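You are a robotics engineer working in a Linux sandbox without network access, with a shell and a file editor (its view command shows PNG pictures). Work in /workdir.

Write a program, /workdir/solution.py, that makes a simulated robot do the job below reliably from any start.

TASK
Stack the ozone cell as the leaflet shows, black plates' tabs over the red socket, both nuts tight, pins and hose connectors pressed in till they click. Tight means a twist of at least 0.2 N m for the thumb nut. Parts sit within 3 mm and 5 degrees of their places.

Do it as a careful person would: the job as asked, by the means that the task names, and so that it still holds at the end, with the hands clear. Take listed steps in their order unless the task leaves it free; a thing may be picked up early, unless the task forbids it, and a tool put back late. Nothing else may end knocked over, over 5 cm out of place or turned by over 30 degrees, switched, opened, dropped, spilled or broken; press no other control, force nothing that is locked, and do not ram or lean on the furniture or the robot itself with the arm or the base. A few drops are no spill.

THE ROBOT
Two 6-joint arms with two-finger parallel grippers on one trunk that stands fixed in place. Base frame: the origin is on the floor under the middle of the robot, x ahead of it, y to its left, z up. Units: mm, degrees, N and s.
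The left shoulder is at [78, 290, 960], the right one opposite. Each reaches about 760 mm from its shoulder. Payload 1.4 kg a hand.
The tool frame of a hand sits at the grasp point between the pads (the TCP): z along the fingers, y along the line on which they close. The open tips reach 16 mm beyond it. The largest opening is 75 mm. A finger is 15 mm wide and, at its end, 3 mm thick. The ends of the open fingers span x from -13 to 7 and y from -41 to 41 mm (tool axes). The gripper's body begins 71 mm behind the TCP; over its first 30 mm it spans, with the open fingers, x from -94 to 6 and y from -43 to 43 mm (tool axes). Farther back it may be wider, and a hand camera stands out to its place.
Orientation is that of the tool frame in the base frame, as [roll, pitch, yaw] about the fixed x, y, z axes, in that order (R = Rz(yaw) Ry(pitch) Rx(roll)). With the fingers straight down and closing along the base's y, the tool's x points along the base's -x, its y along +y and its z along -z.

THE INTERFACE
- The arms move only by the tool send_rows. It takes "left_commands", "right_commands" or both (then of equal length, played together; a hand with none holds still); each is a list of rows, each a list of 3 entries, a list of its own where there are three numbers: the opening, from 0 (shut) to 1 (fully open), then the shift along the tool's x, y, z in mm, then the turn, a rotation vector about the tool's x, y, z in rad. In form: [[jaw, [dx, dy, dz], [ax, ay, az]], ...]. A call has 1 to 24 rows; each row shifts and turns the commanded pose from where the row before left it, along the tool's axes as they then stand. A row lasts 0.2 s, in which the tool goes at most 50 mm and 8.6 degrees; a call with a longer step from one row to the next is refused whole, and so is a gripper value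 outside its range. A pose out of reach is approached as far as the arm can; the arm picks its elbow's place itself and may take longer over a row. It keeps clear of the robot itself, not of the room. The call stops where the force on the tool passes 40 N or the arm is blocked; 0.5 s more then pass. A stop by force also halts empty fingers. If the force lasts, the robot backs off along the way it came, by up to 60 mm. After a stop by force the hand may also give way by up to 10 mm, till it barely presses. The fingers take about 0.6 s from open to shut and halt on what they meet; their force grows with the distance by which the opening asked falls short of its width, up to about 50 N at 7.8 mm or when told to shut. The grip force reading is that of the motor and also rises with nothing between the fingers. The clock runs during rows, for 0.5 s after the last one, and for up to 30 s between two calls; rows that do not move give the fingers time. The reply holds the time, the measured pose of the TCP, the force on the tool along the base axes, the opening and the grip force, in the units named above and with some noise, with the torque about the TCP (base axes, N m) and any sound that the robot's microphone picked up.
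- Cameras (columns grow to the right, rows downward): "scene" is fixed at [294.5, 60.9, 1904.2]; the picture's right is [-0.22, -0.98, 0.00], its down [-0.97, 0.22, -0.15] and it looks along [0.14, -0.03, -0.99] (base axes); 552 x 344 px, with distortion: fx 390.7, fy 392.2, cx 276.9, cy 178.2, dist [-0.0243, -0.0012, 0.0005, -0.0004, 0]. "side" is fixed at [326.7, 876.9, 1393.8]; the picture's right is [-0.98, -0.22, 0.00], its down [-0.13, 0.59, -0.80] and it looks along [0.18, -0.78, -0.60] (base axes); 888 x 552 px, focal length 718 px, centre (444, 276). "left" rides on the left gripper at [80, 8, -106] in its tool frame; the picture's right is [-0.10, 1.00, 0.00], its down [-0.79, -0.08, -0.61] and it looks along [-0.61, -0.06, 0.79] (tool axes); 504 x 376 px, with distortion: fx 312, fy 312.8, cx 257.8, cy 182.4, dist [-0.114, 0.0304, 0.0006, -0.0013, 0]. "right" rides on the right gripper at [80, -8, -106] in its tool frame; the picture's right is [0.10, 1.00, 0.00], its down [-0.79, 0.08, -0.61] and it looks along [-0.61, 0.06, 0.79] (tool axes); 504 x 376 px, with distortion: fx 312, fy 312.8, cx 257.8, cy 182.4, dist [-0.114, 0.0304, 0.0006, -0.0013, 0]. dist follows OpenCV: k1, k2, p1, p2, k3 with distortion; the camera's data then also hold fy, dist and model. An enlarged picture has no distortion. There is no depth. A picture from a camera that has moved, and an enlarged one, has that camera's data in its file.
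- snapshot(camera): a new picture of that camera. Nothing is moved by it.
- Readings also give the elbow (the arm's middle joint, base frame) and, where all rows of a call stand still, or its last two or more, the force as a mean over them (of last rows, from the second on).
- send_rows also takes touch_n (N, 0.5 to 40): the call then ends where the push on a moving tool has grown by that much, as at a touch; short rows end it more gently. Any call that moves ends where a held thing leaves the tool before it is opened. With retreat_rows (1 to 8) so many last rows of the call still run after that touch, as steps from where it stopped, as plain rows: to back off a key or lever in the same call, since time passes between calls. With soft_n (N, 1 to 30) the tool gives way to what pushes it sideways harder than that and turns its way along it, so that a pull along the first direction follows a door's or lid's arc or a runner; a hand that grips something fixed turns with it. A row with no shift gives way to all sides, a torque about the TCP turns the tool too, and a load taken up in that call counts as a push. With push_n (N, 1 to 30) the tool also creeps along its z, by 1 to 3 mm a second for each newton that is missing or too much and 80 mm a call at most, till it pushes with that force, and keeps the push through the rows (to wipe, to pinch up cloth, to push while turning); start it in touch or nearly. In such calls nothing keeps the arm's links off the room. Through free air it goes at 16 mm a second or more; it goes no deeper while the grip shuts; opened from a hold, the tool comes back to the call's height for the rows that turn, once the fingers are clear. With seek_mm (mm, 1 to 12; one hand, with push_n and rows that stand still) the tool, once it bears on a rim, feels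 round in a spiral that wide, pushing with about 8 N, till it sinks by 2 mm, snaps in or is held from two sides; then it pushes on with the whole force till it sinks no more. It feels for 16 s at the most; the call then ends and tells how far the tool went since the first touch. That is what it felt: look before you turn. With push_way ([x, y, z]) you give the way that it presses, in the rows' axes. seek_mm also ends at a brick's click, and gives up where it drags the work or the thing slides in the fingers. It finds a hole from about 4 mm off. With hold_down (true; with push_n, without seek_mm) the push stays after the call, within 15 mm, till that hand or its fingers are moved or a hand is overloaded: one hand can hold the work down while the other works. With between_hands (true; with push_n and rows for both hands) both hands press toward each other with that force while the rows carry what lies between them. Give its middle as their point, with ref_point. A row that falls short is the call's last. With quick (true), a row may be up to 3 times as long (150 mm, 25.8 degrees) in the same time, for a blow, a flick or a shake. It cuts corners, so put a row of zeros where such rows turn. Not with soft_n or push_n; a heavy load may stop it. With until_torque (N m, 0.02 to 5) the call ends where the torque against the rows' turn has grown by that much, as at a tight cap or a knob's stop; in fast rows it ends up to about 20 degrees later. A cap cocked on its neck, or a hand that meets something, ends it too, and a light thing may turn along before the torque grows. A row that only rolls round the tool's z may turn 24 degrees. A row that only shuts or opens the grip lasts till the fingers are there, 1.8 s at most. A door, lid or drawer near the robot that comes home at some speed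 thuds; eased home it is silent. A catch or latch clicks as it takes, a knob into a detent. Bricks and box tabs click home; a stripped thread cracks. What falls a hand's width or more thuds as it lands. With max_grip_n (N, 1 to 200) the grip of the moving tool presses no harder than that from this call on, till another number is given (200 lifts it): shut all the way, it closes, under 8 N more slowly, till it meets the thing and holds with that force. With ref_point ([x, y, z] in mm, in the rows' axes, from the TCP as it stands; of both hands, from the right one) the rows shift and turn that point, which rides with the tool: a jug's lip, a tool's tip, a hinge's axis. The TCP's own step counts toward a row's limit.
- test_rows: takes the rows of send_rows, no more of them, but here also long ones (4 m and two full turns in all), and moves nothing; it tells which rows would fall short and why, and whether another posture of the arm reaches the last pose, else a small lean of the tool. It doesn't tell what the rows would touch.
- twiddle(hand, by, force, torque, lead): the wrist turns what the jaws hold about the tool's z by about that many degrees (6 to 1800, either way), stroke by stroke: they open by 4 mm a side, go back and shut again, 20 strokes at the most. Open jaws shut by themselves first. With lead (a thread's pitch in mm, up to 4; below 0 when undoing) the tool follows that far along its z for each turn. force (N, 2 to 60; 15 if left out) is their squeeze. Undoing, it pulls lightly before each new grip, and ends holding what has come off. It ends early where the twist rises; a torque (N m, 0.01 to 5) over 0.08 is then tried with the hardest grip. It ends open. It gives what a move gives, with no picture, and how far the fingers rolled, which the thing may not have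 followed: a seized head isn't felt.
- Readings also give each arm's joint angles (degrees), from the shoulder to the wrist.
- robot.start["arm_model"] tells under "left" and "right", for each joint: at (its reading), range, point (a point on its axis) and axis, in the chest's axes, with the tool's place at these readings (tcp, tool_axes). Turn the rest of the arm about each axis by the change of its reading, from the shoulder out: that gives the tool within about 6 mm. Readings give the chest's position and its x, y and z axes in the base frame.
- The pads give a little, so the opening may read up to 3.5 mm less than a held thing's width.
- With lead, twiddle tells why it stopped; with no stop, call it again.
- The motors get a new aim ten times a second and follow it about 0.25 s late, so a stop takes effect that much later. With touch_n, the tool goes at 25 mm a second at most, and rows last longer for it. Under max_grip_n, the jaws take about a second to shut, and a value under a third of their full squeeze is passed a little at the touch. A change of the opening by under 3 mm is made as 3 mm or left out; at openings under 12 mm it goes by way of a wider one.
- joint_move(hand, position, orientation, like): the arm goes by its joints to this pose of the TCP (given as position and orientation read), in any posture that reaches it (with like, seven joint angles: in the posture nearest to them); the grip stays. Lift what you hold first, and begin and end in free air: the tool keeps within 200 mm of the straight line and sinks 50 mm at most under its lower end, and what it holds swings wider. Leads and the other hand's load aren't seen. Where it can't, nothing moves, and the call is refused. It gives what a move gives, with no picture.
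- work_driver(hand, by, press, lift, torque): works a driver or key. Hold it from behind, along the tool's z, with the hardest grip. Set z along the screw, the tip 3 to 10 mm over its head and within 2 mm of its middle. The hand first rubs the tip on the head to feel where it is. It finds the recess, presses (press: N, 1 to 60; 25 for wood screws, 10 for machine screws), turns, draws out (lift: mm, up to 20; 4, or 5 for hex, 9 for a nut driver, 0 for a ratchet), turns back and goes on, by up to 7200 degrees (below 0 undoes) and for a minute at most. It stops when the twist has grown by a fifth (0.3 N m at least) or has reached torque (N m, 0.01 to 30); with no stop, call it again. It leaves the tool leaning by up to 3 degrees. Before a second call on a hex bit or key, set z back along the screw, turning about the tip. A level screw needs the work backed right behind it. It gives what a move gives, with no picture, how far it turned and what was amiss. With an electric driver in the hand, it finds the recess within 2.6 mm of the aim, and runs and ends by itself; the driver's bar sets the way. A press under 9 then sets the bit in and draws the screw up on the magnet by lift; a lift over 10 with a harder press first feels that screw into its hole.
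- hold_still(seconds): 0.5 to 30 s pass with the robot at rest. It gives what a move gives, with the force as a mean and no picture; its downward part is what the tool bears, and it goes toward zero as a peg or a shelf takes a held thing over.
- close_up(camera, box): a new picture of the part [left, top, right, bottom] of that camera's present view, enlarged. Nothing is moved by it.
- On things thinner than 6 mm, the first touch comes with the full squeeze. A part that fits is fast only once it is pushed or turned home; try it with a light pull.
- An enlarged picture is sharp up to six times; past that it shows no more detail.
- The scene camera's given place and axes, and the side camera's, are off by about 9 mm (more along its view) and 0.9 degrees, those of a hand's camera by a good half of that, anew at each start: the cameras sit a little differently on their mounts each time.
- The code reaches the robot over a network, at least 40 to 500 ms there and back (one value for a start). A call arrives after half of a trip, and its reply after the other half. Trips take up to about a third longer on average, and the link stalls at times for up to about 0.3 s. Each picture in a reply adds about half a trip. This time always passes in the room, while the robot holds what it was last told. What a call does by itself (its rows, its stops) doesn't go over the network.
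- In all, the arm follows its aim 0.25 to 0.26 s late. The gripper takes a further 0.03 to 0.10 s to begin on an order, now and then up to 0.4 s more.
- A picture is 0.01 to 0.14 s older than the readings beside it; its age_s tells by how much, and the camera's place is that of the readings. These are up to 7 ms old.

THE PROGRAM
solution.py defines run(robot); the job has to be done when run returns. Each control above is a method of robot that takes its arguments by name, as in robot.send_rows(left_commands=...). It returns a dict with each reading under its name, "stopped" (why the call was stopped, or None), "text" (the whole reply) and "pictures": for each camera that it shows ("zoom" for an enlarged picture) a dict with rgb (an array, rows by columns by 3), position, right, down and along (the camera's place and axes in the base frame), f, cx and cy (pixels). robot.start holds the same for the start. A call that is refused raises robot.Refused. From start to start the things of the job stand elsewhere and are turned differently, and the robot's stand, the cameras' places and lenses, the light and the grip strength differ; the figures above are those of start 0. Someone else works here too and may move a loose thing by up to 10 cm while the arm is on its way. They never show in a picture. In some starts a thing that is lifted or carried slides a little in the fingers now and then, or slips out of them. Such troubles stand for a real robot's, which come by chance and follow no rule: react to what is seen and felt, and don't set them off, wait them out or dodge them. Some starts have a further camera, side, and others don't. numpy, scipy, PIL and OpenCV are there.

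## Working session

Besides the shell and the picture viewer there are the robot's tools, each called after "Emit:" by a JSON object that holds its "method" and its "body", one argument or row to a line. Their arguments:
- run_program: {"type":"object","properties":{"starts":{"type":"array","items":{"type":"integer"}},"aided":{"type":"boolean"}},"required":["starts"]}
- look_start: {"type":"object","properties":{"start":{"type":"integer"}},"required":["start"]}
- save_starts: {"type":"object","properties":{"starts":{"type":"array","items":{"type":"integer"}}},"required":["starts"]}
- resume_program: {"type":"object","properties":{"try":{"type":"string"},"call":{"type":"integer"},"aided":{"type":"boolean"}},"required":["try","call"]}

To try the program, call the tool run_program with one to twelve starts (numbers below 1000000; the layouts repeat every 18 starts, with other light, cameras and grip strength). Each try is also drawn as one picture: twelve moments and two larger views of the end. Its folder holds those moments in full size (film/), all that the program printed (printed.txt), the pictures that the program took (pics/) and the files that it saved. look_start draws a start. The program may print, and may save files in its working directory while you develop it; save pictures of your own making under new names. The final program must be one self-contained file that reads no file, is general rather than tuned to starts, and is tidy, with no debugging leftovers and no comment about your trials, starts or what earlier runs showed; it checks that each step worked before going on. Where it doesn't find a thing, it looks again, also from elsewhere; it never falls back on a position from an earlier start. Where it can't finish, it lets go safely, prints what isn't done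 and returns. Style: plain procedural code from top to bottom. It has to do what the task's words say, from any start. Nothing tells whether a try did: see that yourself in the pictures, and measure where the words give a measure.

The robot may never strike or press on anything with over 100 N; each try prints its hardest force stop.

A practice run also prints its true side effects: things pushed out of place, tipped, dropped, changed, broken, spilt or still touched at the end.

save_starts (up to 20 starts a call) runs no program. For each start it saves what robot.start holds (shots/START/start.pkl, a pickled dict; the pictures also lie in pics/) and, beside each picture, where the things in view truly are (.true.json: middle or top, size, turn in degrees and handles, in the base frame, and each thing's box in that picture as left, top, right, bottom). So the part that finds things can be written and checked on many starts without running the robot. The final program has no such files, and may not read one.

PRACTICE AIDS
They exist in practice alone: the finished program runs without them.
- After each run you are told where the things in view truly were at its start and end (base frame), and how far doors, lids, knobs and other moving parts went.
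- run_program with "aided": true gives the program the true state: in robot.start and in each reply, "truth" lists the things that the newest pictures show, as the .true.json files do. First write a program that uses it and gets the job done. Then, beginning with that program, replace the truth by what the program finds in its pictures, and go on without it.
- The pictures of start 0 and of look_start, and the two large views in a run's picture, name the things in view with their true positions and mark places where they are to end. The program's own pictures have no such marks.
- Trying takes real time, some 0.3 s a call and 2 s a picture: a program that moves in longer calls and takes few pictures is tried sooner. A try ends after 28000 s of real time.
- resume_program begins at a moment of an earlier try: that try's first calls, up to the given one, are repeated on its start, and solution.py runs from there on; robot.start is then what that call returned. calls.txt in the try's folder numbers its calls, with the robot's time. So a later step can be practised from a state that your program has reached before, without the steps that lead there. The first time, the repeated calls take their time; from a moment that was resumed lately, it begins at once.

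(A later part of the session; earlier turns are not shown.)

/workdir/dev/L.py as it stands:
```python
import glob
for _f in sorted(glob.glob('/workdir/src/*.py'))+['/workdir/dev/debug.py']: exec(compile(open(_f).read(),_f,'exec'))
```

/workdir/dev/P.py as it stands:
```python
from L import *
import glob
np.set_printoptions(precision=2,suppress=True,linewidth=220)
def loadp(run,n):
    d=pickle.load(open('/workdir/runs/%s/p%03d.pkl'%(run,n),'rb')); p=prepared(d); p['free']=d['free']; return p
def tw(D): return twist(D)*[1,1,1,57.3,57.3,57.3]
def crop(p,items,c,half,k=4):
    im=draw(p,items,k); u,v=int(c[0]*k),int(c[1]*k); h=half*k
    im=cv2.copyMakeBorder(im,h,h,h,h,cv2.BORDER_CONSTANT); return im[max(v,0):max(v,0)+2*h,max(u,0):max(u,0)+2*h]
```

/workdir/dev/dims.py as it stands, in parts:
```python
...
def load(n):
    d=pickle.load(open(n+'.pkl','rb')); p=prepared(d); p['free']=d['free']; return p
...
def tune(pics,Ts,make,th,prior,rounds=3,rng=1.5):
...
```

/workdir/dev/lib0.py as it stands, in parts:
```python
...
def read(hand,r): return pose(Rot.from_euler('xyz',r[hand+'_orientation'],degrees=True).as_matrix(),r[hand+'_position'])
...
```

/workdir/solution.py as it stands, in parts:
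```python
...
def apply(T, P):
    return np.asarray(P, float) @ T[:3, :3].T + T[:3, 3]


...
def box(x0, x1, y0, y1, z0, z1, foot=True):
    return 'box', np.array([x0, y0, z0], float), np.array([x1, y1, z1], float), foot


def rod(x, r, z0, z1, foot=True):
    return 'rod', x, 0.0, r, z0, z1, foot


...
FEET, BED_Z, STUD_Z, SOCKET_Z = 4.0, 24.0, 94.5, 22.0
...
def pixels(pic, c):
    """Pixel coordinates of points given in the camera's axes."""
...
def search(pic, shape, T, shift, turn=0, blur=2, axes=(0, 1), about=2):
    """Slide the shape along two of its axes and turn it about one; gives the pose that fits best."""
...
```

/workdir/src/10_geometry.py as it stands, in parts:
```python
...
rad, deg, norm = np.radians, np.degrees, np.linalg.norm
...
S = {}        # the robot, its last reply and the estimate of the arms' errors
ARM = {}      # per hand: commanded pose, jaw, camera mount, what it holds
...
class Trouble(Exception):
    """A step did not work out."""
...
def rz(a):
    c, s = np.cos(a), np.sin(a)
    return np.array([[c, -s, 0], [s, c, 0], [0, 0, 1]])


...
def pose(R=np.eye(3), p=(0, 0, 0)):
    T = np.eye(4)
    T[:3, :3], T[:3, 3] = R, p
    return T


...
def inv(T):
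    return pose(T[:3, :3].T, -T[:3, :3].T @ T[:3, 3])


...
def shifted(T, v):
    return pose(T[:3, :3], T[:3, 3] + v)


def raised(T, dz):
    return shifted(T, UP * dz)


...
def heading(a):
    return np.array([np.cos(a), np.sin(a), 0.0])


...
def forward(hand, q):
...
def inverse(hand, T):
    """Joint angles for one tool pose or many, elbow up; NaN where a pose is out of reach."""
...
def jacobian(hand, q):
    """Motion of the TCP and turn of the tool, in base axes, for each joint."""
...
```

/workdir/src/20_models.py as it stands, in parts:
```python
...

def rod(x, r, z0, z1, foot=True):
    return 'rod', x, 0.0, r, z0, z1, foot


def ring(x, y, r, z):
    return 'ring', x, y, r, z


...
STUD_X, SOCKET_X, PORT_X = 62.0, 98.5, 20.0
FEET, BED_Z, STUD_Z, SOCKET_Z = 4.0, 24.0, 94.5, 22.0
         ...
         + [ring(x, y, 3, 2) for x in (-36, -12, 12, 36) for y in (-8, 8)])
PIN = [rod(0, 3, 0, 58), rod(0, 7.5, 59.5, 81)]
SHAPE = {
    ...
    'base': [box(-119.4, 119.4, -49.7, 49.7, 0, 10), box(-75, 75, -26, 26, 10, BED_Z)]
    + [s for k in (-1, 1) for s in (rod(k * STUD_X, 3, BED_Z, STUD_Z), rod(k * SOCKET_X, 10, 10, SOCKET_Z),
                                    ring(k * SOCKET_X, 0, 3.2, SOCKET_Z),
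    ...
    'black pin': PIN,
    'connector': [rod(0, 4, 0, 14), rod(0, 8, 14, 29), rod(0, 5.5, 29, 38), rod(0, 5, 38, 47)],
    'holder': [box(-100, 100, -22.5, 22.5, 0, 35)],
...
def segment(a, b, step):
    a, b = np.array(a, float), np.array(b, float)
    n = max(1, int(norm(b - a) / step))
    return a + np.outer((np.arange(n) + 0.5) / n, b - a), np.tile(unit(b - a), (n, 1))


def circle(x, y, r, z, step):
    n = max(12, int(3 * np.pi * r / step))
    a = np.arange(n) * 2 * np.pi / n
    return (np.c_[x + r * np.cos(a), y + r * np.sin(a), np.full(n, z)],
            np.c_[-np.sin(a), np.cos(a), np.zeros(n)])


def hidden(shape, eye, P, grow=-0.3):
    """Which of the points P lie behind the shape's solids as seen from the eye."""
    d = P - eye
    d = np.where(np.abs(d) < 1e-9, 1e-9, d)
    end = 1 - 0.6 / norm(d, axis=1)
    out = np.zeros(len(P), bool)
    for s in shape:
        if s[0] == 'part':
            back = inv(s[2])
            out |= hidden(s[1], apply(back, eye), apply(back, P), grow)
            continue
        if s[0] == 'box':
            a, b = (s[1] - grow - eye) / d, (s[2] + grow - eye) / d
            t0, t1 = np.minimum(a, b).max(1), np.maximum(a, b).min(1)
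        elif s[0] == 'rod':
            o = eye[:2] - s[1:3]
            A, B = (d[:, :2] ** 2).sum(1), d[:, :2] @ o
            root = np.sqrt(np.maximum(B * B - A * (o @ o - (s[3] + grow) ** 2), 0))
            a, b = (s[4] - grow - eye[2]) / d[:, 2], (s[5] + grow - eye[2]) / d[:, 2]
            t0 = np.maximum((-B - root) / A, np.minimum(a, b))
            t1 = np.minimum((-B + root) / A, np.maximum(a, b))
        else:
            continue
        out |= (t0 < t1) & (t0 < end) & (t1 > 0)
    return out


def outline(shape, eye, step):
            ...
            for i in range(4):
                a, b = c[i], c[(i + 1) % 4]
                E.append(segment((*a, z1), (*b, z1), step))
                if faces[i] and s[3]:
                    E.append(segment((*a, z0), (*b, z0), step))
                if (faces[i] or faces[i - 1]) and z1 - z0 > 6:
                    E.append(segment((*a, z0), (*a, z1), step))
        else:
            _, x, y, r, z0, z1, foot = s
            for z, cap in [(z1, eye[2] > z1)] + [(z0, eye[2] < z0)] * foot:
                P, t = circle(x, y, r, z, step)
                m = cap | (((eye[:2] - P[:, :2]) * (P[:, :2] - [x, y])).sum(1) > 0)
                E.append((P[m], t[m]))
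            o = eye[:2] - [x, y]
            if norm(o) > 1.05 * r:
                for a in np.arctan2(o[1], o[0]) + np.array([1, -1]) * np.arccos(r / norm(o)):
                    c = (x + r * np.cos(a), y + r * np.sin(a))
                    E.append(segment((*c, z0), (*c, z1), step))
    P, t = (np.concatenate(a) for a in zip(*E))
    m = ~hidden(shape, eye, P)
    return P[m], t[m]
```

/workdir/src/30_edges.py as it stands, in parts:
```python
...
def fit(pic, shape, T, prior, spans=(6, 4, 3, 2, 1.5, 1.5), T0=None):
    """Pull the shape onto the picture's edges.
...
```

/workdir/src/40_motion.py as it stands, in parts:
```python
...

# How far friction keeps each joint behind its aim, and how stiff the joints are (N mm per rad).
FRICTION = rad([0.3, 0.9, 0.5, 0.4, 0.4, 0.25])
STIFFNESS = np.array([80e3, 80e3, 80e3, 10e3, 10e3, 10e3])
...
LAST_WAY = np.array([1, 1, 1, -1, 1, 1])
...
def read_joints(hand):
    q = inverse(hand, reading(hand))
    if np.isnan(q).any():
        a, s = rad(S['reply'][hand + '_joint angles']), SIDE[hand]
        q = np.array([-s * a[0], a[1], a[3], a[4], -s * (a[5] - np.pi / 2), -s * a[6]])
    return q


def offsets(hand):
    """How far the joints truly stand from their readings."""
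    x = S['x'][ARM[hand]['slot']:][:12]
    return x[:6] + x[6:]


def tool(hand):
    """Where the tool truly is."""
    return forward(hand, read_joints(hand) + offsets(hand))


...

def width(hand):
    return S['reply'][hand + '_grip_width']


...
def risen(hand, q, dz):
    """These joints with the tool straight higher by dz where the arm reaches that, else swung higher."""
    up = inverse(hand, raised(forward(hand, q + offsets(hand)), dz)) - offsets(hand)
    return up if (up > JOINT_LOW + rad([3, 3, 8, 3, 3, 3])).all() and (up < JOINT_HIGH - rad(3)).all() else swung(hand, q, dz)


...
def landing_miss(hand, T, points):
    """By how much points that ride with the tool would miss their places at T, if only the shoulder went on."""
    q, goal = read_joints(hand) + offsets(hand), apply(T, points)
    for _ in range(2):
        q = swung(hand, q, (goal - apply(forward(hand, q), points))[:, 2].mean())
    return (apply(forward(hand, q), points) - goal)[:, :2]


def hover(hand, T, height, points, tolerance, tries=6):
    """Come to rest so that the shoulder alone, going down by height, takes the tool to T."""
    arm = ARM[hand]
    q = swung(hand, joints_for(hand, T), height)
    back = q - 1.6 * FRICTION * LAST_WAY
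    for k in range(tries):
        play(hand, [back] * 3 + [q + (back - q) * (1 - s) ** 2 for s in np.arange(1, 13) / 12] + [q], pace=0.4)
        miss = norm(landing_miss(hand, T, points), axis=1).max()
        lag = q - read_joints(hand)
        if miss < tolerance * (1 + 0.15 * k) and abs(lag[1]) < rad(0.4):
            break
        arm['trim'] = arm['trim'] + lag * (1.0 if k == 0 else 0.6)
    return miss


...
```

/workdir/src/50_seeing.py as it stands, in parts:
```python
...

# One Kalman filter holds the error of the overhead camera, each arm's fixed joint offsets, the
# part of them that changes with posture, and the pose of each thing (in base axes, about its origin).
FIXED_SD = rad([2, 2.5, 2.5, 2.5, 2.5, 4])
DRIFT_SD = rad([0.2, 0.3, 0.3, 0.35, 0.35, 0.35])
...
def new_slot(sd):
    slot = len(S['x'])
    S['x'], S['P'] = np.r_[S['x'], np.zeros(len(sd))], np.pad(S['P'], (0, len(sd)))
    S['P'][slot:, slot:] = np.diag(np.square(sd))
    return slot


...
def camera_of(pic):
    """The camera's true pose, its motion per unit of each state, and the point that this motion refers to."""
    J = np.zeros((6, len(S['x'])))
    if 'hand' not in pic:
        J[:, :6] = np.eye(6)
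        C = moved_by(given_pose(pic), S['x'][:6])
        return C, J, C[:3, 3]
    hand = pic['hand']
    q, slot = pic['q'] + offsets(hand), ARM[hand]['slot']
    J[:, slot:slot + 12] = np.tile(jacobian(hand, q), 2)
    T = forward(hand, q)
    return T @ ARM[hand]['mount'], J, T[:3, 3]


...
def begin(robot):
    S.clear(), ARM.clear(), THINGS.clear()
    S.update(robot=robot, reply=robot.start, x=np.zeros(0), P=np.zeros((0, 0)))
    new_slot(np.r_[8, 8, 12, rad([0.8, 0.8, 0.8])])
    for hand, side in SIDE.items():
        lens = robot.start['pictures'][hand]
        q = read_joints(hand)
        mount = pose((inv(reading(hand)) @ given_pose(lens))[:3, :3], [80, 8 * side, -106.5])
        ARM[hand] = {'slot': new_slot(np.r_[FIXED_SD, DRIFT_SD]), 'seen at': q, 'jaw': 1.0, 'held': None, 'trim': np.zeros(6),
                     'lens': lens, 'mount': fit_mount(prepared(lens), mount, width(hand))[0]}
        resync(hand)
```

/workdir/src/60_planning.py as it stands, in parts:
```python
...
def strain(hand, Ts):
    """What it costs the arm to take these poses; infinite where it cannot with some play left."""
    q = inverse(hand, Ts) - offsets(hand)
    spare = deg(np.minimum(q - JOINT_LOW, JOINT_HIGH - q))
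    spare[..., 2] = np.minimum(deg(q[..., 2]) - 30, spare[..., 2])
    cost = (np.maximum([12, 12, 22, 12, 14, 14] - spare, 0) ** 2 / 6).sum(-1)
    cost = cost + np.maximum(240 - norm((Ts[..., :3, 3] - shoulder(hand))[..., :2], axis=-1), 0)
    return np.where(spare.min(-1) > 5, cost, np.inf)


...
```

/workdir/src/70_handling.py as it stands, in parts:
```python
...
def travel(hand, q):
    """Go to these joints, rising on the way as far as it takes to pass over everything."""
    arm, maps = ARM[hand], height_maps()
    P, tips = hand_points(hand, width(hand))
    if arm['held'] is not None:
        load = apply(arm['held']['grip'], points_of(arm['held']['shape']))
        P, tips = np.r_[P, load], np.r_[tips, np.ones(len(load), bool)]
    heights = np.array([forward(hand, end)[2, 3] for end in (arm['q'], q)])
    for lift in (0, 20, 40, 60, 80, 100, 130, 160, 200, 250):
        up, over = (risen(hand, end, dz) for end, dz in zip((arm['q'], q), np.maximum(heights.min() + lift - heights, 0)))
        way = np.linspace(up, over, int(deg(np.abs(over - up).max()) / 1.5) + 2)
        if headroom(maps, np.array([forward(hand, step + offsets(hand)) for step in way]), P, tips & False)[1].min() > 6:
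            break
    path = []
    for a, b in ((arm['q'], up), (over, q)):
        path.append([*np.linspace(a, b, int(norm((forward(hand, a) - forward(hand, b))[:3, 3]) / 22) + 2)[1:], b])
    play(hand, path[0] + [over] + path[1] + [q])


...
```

View /workdir/tmp/a.png

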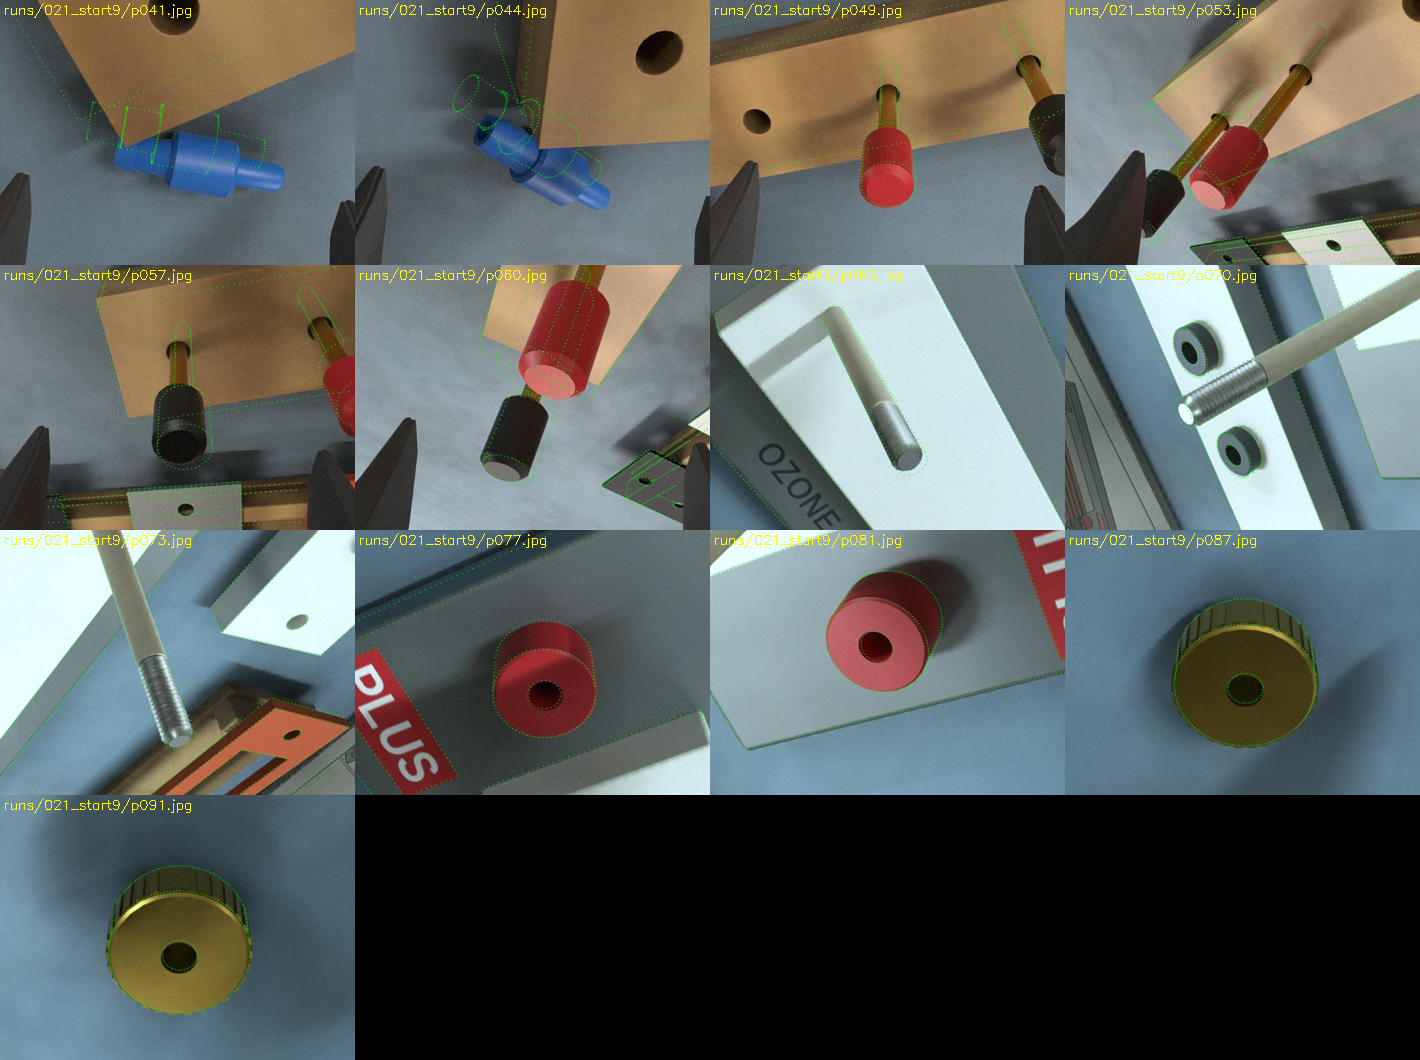

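```bash
cd /workdir && stat -c '%y %n' runs/021_start9/{solution.py,p041.jpg,p091.jpg,film} | cut -c12-19,36-; cat > dev/q2.py <<'E'
from P import *
exec(open('/workdir/dev/dims.py').read().split('def score')[1].join(['def score','']))
R='021_start9'
def get(n,kind,i=0):
    p=loadp(R,n); return p,[T for k,T in p['things'] if k==kind][i]
def stud(t): return [box(-119.4,119.4,-49.7,49.7,0,10),box(-75,75,-26,26,10,BED_Z)]+[s for k in(-1,1) for s in(rod(k*62,t['r'],BED_Z,t['z0']),rod(k*62,t['rt'],t['z0'],t['z1'],False),rod(k*62,t['rc'],t['z1'],t['z2'],False))]
ps,Ts=map(list,zip(*[get(n,'base') for n in (66,70,73)]))
th=tune(ps,Ts,stud,dict(r=3.,z0=77.,rt=2.9,z1=93.5,rc=2.,z2=94.5),[1,1,1,.005,.005,.005],4,0.8)
ims=[crop(p,[(stud(th),T,(0,255,0))],pixels(p,apply(T,[62,0,86])),75,3) for p,T in zip(ps,Ts)]
def pin(t): return [rod(0,t['r'],29,t['z0'],False),rod(0,t['R'],t['z1'],t['z2']),rod(0,t['rc'],t['z2'],82,False)]
ps,Ts=map(list,zip(*[get(n,'red pin') for n in (49,53,60)]))
t0=dict(r=3.,z0=58.,R=7.5,z1=59.5,z2=80.,rc=5.5)
for i,p in enumerate(ps): Ts[i]=search(p,pin(t0),Ts[i],10)[0]
th=tune(ps,Ts,pin,t0,[3,3,.7,.02,.02,.02],4,1.5)
ims+=[crop(p,[(pin(th),T,(0,255,0))],pixels(p,apply(T,[0,0,66])),112,2) for p,T in zip(ps,Ts)]
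ims=[cv2.resize(i,(450,450)) for i in ims]
p=loadp(R,41); a=cv2.resize(p['rgb'][160:300,140:420,::-1],None,fx=2.41,fy=2.41,interpolation=cv2.INTER_CUBIC)
p=loadp(R,44); b=cv2.resize(p['rgb'][150:320,130:400,::-1],None,fx=2,fy=2,interpolation=cv2.INTER_CUBIC)
row=np.zeros((340,1350,3),np.uint8); row[:a.shape[0],:a.shape[1]]=a; row[:b.shape[0],700:700+b.shape[1]]=b
cv2.imwrite('/workdir/tmp/a.png',np.vstack([np.hstack(ims[:3]),np.hstack(ims[3:]),row]))
E
cd dev && python3 q2.py
```

```text
01:25:11 runs/021_start9/solution.py
01:26:30 runs/021_start9/p041.jpg
01:28:37 runs/021_start9/p091.jpg
01:28:46 runs/021_start9/film
{'r': 3.0, 'z0': 77.0, 'rt': 3.0, 'z1': 93.0, 'rc': 2.0, 'z2': 94.5}
{'r': 3.0, 'z0': 57.5, 'R': 7.5, 'z1': 59.5, 'z2': 79.9, 'rc': 5.6}
```

View /workdir/tmp/a.png

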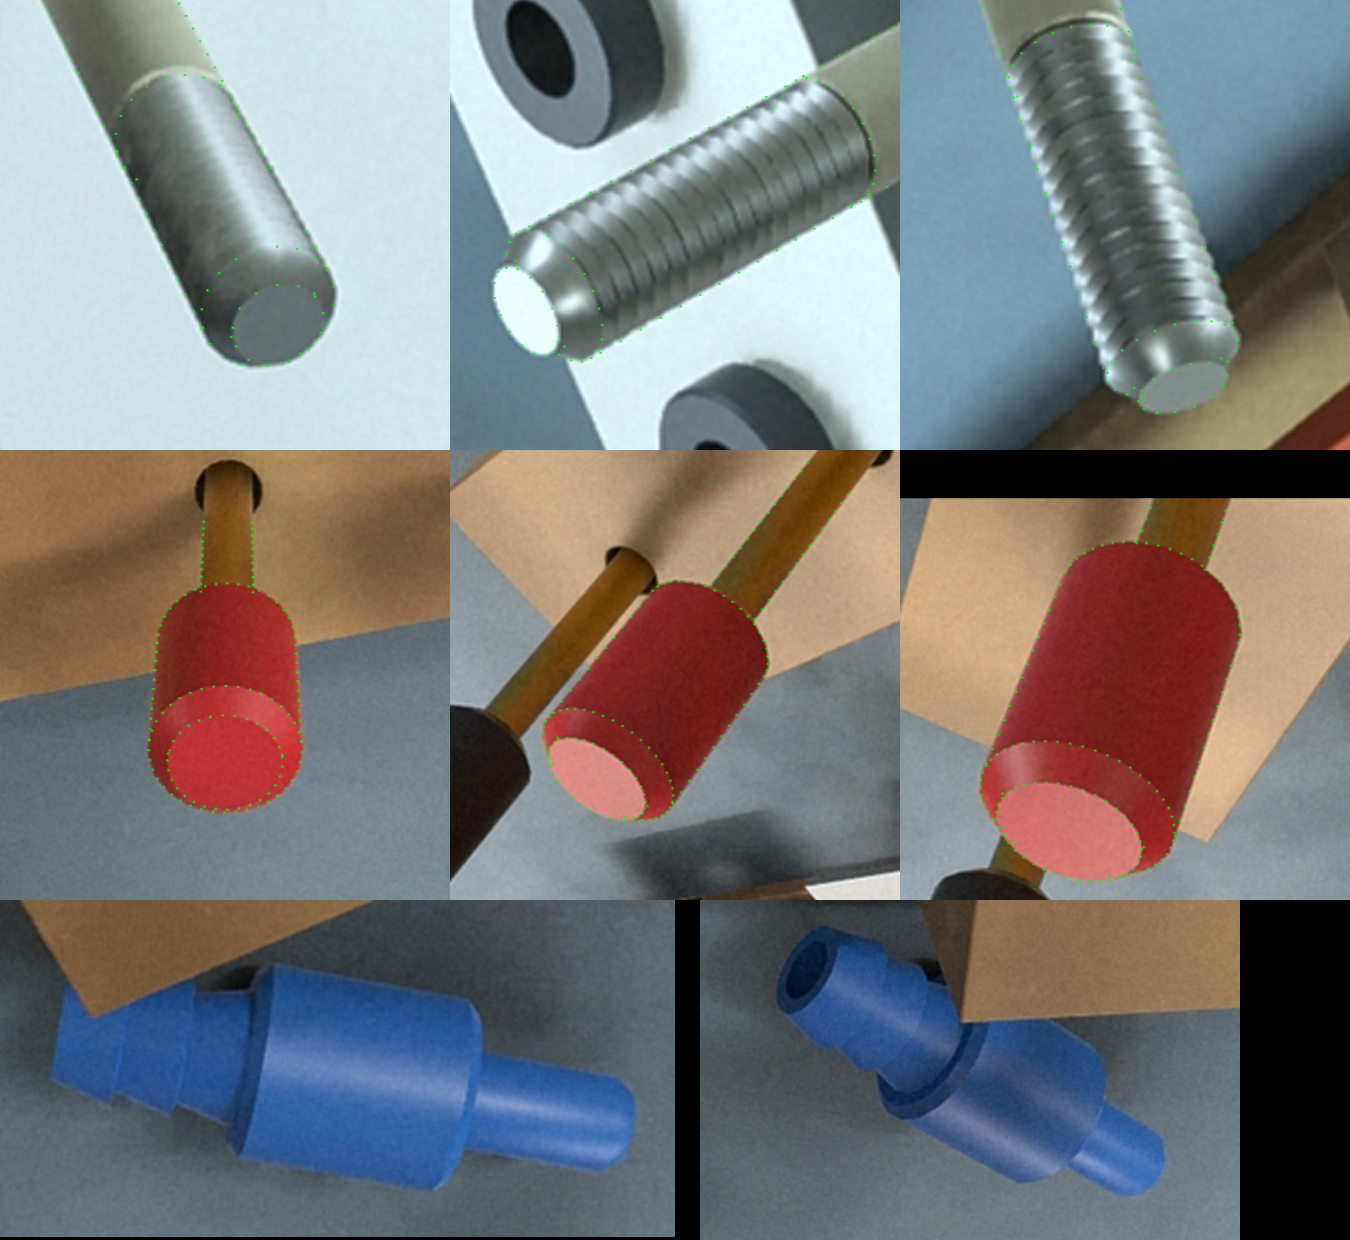

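```bash
cd /workdir && cat > tmp/ed.py <<'E'
def sub(f,a,b,n=1):
    f='/workdir/'+f; s=open(f).read(); assert a in s,(f,a); open(f,'w').write(s.replace(a,b) if n==0 else s.replace(a,b,n))
def between(f,a,b,new):
    f='/workdir/'+f; s=open(f).read(); i=s.index(a); j=s.index(b,i+1) if b else len(s); open(f,'w').write(s[:i]+new+s[j:])
E
python3 - <<'E'
import sys; sys.path.insert(0,'tmp')
from ed import *
f='src/20_models.py'
sub(f,"""def rod(x, r, z0, z1, foot=True):
    return 'rod', x, 0.0, r, z0, z1, foot
""","""def rod(x, r, z0, z1, foot=True, top=None):
    return 'rod', x, 0.0, r, z0, z1, foot, r if top is None else top
""")
sub(f,"(o @ o - (s[3] + grow) ** 2)","(o @ o - (min(s[3], s[7]) + grow) ** 2)")
between(f,"            _, x, y, r, z0, z1, foot = s","    P, t = (np.concatenate","""            _, x, y, r0, z0, z1, foot, r1 = s
            for r, z, cap in [(r1, z1, eye[2] > z1)] + [(r0, z0, eye[2] < z0)] * foot:
                P, t = circle(x, y, r, z, step)
                m = cap | (((eye[:2] - P[:, :2]) * (P[:, :2] - [x, y])).sum(1) > 0)
                E.append((P[m], t[m]))
            o = eye[:2] - [x, y]
            graze = (r0 + (r1 - r0) * (eye[2] - z0) / (z1 - z0)) / max(norm(o), 1e-6)
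            if abs(graze) < 0.95:
                for a in np.arctan2(o[1], o[0]) + np.array([1, -1]) * np.arccos(graze):
                    E.append(segment([x, y, z0] + r0 * heading(a), [x, y, z1] + r1 * heading(a), step))
""")
sub(f,"PIN = [rod(0, 3, 0, 58), rod(0, 7.5, 59.5, 81)]","PIN = [rod(0, 3, 1.5, 58), rod(0, 7.5, 59.5, 80), rod(0, 7.5, 80, 82, False, 5.5)]")
sub(f,"(rod(k * STUD_X, 3, BED_Z, STUD_Z), rod(k * SOCKET_X, 10, 10, SOCKET_Z),","""(rod(k * STUD_X, 3, BED_Z, 77), rod(k * STUD_X, 3, 77, 93, False),
                                    rod(k * STUD_X, 3, 93, STUD_Z, False, 2), rod(k * SOCKET_X, 10, 10, SOCKET_Z),""")
E
cat > dev/q3.py <<'E'
from P import *
exec(open('/workdir/dev/dims.py').read().split('def score')[1].join(['def score','']))
R='021_start9'
def con(t): return [rod(0,t['rt'],0,t['zt'],True,t['r']),rod(0,t['r'],t['zt'],t['z0']-1,False),rod(0,7,t['z0']-1,t['z0'],True,8),rod(0,8,t['z0'],t['z1'],False),rod(0,8,t['z1'],t['z1']+1,False,7),rod(0,t['rn'],t['z1']+1,t['z2'],False),
  rod(0,t['rb'],t['z2'],t['z3'],True,t['rc']),rod(0,t['rb'],t['z3'],t['z4'],True,t['rd']),ring(0,0,t['rh'],t['z4'])]
t0=dict(rt=3.,zt=1.5,r=4.,z0=14.,z1=30.,rn=5.,z2=36.,rb=6.,z3=41.5,rc=5.,z4=47.,rd=4.5,rh=3.)
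ps=[];Ts=[]
for n in (41,44):
    p=loadp(R,n); T=[T for k,T in p['things'] if k=='connector'][0]
    T=search(p,con(t0),T,16,16,axes=(1,2),about=0,blur=3)[0]
    T=fit(p,con(t0),T,[6,6,6,.1,.1,.001],spans=(12,8,6,4,3,2))[0]; ps.append(p); Ts.append(T)
th=tune(ps,Ts,con,t0,[3,3,3,.05,.05,.001],5,1.5)
for p,T in zip(ps,Ts): W=p['C']@T; print(apply(W,[0,0,23.5]),W[:3,2],fit(p,con(th),T,[3,3,3,.05,.05,.001])[1:3])
ims=[crop(p,[(con(th),T,(0,255,0))],pixels(p,apply(T,[0,0,23])),130,2)[80:-80] for p,T in zip(ps,Ts)]
cv2.imwrite('/workdir/tmp/a.png',np.hstack(ims))
E
cd dev && python3 q3.py
```

```text
{'rt': 3.7, 'zt': 0.3, 'r': 4.0, 'z0': 14.0, 'z1': 30.2, 'rn': 5.7, 'z2': 36.1, 'rb': 5.6, 'z3': 41.1, 'rc': 3.0, 'z4': 46.3, 'rd': 4.6, 'rh': 3.0}
[ 376.87 -481.75  746.95] [-0.83  0.56 -0.03] (0.6580756013745704, 582)
[ 380.72 -483.16  747.02] [-0.83  0.56 -0.03] (0.700952380952381, 525)/workdir/src/20_models.py:134: RuntimeWarning: divide by zero encountered in scalar divide
  graze = (r0 + (r1 - r0) * (eye[2] - z0) / (z1 - z0)) / max(norm(o), 1e-6)
```

View /workdir/tmp/a.png

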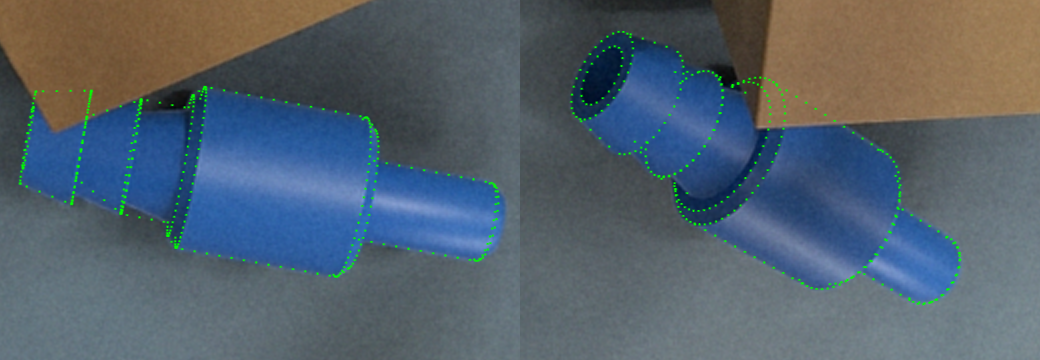

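```bash
cd /workdir && python3 - <<'E'
import sys; sys.path.insert(0,'tmp')
from ed import *
sub('src/20_models.py',"    'connector': [rod(0, 4, 0, 14), rod(0, 8, 14, 29), rod(0, 5.5, 29, 38), rod(0, 5, 38, 47)],","""    'connector': [rod(0, 3, 0, 1.3, top=4), rod(0, 4, 1.3, 14, False), rod(0, 7, 14, 15, top=8), rod(0, 8, 15, 31, False),
                  rod(0, 8, 31, 32, False, 7), rod(0, 5, 32, 37.2, False), rod(0, 5.6, 37.2, 42.3, top=4.6),
                  rod(0, 5.6, 42.3, 47.5, top=4.6), ring(0, 0, 3, 47.5)],""")
E
cat > dev/q4.py <<'E'
from P import *
from scipy.optimize import least_squares
R='020_start9'
s,A,TH,_=pickle.load(open('/workdir/runs/%s/ck_start.pkl'%R,'rb'))
print('scene',s['x'][:6]*[1,1,1,57,57,57])
truth={'end plate':[(614,126)],'nut':[(336,136),(376,50)],'bush':[(408,-93),(411,146)],'gasket':[(356,327),(439,321),(383,-248),(466,-249),(650,-49)]}
data={'left':[],'right':[]}
for f in sorted(glob.glob('/workdir/runs/%s/p*.pkl'%R)+glob.glob('/workdir/runs/021_start9/p*.pkl')):
    d=pickle.load(open(f,'rb')); C=d['C']
    a=[];b=[]
    for k,T in d['things']:
        p=(C@T)[:3,3]
        if k in truth and p[2]<760:
            t=min(truth[k],key=lambda t:norm(p[:2]-t))
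            if norm(p[:2]-t)<45: a.append(p[:2]);b.append(t)
    a=np.array(a);b=np.array(b,float); H=(a-a.mean(0)).T@(b-b.mean(0)); th=np.arctan2(H[0,1]-H[1,0],H[0,0]+H[1,1]); Rz=rz(th)
    W=pose(Rz,np.r_[b.mean(0)-Rz[:2,:2]@a.mean(0),0]); res=norm(a@Rz[:2,:2].T+W[:2,3]-b,axis=1)
    if f.endswith(('037.pkl','316.pkl')): print(deg(th),W[:2,3],res)
    data[d['hand']].append((d['q'],W@C@inv(d['mount'])))
for h,Dd in data.items():
    for extra in (0,1,2):
        def r(x):
            return np.concatenate([tw(inv(shifted(forward(h,q+rad(x[:6])),x[6:9]*(extra==1))@pose(p=x[9:12]*(extra==2)))@T)*[1,1,1,4,4,4] for q,T in Dd]+[x*.02])
        o=least_squares(r,np.zeros(12)); e=o.fun[:-12].reshape(-1,6)/[1,1,1,4,4,4]
        print(h,len(Dd),o.x,'rms',e.std(0))
    print(A[h]['mount'][:3,3])
E
cd dev; python3 q4.py; python3 - <<'E'
import pickle
for s in (0,9,5):
    d=pickle.load(open('/workdir/shots/%d/start.pkl'%s,'rb')); print(s,d['chest position'],d['arm_model']['left']['joints'][0] if 'joints' in d['arm_model']['left'] else str(d['arm_model']['left'])[:400])
E
```

```text
scene [ 2.77 -0.83  0.01  0.1   0.13 -1.8 ]
2.0530953915953094 [-10.2    0.67] [1.21 0.98 1.69 1.66 1.34 0.92 0.59 1.24 0.76 0.91]
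2.826611118810951 [-10.18  -2.76] [1.2  0.6  0.41 1.28 0.37 0.8 ]
left 27 [-0.19 -5.22  8.16 -8.45  0.21 -0.92  0.    0.    0.    0.    0.    0.  ] rms [6.55 6.62 2.67 0.4  0.17 0.13]
left 27 [  0.24  -0.13  -0.55  -5.19   0.35  -0.68 -26.     1.8    1.23   0.     0.     0.  ] rms [0.84 0.92 0.4  0.25 0.13 0.12]
left 27 [-0.44 -5.33  7.61 -7.9   0.24 -1.3  -0.    0.   -0.   -4.43  3.42  2.7 ] rms [6.23 6.52 2.75 0.36 0.16 0.14]
[ 72.6    6.29 -93.83]
right 37 [-0.19  1.61 -2.89  3.11  1.03 -2.52  0.    0.    0.    0.    0.    0.  ] rms [2.24 3.21 1.41 0.31 0.27 0.18]
right 37 [-0.17  0.03 -0.69  2.7   1.07 -2.5   6.93  2.47 -2.55  0.    0.    0.  ] rms [1.96 1.3  0.77 0.33 0.26 0.14]
right 37 [-0.02  2.11 -2.62  2.32  1.08 -2.33  0.   -0.    0.   -0.49 -1.07 -5.59] rms [1.94 2.84 1.63 0.31 0.27 0.18]
[  85.75  -10.17 -104.61]
0 [0.1, 0.1, 959.9] {'at': [28.83, 11.77, 0.0, 87.28, 80.83, 90.25, 28.59], 'range': [[-148.0, 173.0], [-88.0, 118.0], [0.0, 0.0], [2.0, 175.0], [-88.0, 88.0], [2.0, 178.0], [-118.0, 118.0]], 'point': [[60.0, 300.0, -40.9], [77.5, 290.3, 0.0], [77.5, 290.3, 0.0], [124.7, 264.4, 258.4], [344.9, 143.1, 279.1], [379.7, 124.0, 205.2], [345.2, 143.2, 169.8]], 'axis': [[0.0, 0.0, -1.0], [0.4823, 0.876, 0.0], [0.0, 0.0, 0.0
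9 [0.1, -0.1, 960.0] {'at': [-32.9, 4.73, 0.0, 91.83, 83.1, 90.58, -32.69], 'range': [[-148.0, 173.0], [-88.0, 118.0], [0.0, 0.0], [2.0, 175.0], [-88.0, 88.0], [2.0, 178.0], [-118.0, 118.0]], 'point': [[60.0, 300.0, -40.9], [76.8, 310.8, 0.0], [76.8, 310.8, 0.0], [95.1, 322.7, 263.1], [305.2, 458.6, 294.7], [338.7, 480.3, 221.0], [305.5, 459.3, 185.4]], 'axis': [[0.0, 0.0, -1.0], [-0.5432, 0.8396, 0.0], [0.0, 0.0, 0.0
5 [-0.0, -0.0, 960.1] {'at': [31.84, 17.17, 0.0, 88.63, 73.96, 90.36, 31.85], 'range': [[-148.0, 173.0], [-88.0, 118.0], [0.0, 0.0], [2.0, 175.0], [-88.0, 88.0], [2.0, 178.0], [-118.0, 118.0]], 'point': [[60.0, 300.0, -40.9], [77.0, 289.4, 0.0], [77.0, 289.4, 0.0], [143.2, 248.3, 252.2], [357.3, 115.3, 243.2], [391.2, 94.4, 169.4], [357.9, 115.3, 134.0]], 'axis': [[0.0, 0.0, -1.0], [0.5275, 0.8496, 0.0], [0.0, 0.0, 0.0
```

```bash
cd /workdir
python3 - <<'E'
import sys; sys.path.insert(0,'tmp')
from ed import *
f='src/40_motion.py'
between(f,"def tool(hand):","def width(hand):",'''def shift_of(hand):
    """How far the shoulder truly stands from its given place."""
    return S['x'][ARM[hand]['slot'] + 12:][:3]


def true_pose(hand, q):
    return shifted(forward(hand, q + offsets(hand)), shift_of(hand))


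def true_joints(hand, T):
    """The readings at which the tool truly has this pose, or these poses; NaN where out of reach."""
    return inverse(hand, pose(p=-shift_of(hand)) @ T) - offsets(hand)


def tool(hand):
    """Where the tool truly is."""
    return true_pose(hand, read_joints(hand))


def aim(hand):
    """Where the tool is truly meant to be."""
    return true_pose(hand, ARM[hand]['q'])


def joints_for(hand, T):
    q = true_joints(hand, T)
    if np.isnan(q).any():
        raise Trouble('a pose is out of reach')
    return q


''')
sub(f,"up = inverse(hand, raised(forward(hand, q + offsets(hand)), dz)) - offsets(hand)","up = true_joints(hand, raised(true_pose(hand, q), dz))")
sub(f,"q, goal = read_joints(hand) + offsets(hand), apply(T, points)","q, goal = read_joints(hand), apply(T, points)")
sub(f,"(goal - apply(forward(hand, q), points))","(goal - apply(true_pose(hand, q), points))")
sub(f,"return (apply(forward(hand, q), points) - goal)[:, :2]","return (apply(true_pose(hand, q), points) - goal)[:, :2]")
sub(f,"""# How far friction keeps each joint behind its aim, and how stiff the joints are (N mm per rad).
FRICTION = rad([0.3, 0.9, 0.5, 0.4, 0.4, 0.25])""","""# How far friction keeps a moving joint behind its aim, how far off it can hold a resting one,
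# and how stiff the joints are (N mm per rad).
FRICTION = rad([0.18, 0.75, 0.25, 0.22, 0.22, 0.24])
STICTION = rad([0.3, 0.9, 0.75, 0.5, 0.45, 0.4])""")
sub(f,"back = q - 1.6 * FRICTION * LAST_WAY","back = q - 2 * STICTION * LAST_WAY")
f='src/50_seeing.py'
sub(f,"""# One Kalman filter holds the error of the overhead camera, each arm's fixed joint offsets, the
# part of them that changes with posture, and the pose of each thing (in base axes, about its origin).
FIXED_SD = rad([2, 2.5, 2.5, 2.5, 2.5, 4])""","""# One Kalman filter holds the error of the overhead camera, each arm's fixed joint offsets, the part
# of them that changes with posture, its shoulder's shift, and each thing's pose (in base axes).
FIXED_SD = rad([1, 1.2, 1.5, 4, 3, 4])""")
sub(f,"""    q, slot = pic['q'] + offsets(hand), ARM[hand]['slot']
    J[:, slot:slot + 12] = np.tile(jacobian(hand, q), 2)
    T = forward(hand, q)
""","""    slot = ARM[hand]['slot']
    J[:, slot:slot + 15] = np.c_[np.tile(jacobian(hand, pic['q'] + offsets(hand)), 2), np.eye(6, 3)]
    T = true_pose(hand, pic['q'])
""")
sub(f,"""        ARM[hand] = {'slot': new_slot(np.r_[FIXED_SD, DRIFT_SD]), 'seen at': q,""","""        slot = new_slot(np.r_[FIXED_SD, DRIFT_SD, 6, 6, 6])
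        # The readings are nearly true in position at a working pose, so the shift mostly undoes the offsets there.
        mix = np.eye(len(S['x']))
        mix[slot + 12:, slot:slot + 6] = -jacobian(hand, rad([0, 35, 90, 55, 0, 0]))[:3]
        S['P'] = mix @ S['P'] @ mix.T
        ARM[hand] = {'slot': slot, 'seen at': q,""")
sub('src/60_planning.py',"q = inverse(hand, Ts) - offsets(hand)","q = true_joints(hand, Ts)")
sub('src/70_handling.py',"forward(hand, step + offsets(hand)) for step","true_pose(hand, step) for step")
E
grep -n "offsets(" src/*.py | grep -v dbg; cd dev; python3 -c "
from L import *
print(forward('left',rad([0,35,90,55,0,0])).round(1))"
```

```text
src/40_motion.py:32:def offsets(hand):
src/40_motion.py:44:    return shifted(forward(hand, q + offsets(hand)), shift_of(hand))
src/40_motion.py:49:    return inverse(hand, pose(p=-shift_of(hand)) @ T) - offsets(hand)
src/50_seeing.py:57:    J[:, slot:slot + 15] = np.c_[np.tile(jacobian(hand, pic['q'] + offsets(hand)), 2), np.eye(6, 3)]
[[ -1.    0.    0.  422.5]
 [  0.    1.    0.  300. ]
 [ -0.    0.   -1.  844.5]
 [  0.    0.    0.    1. ]]
```

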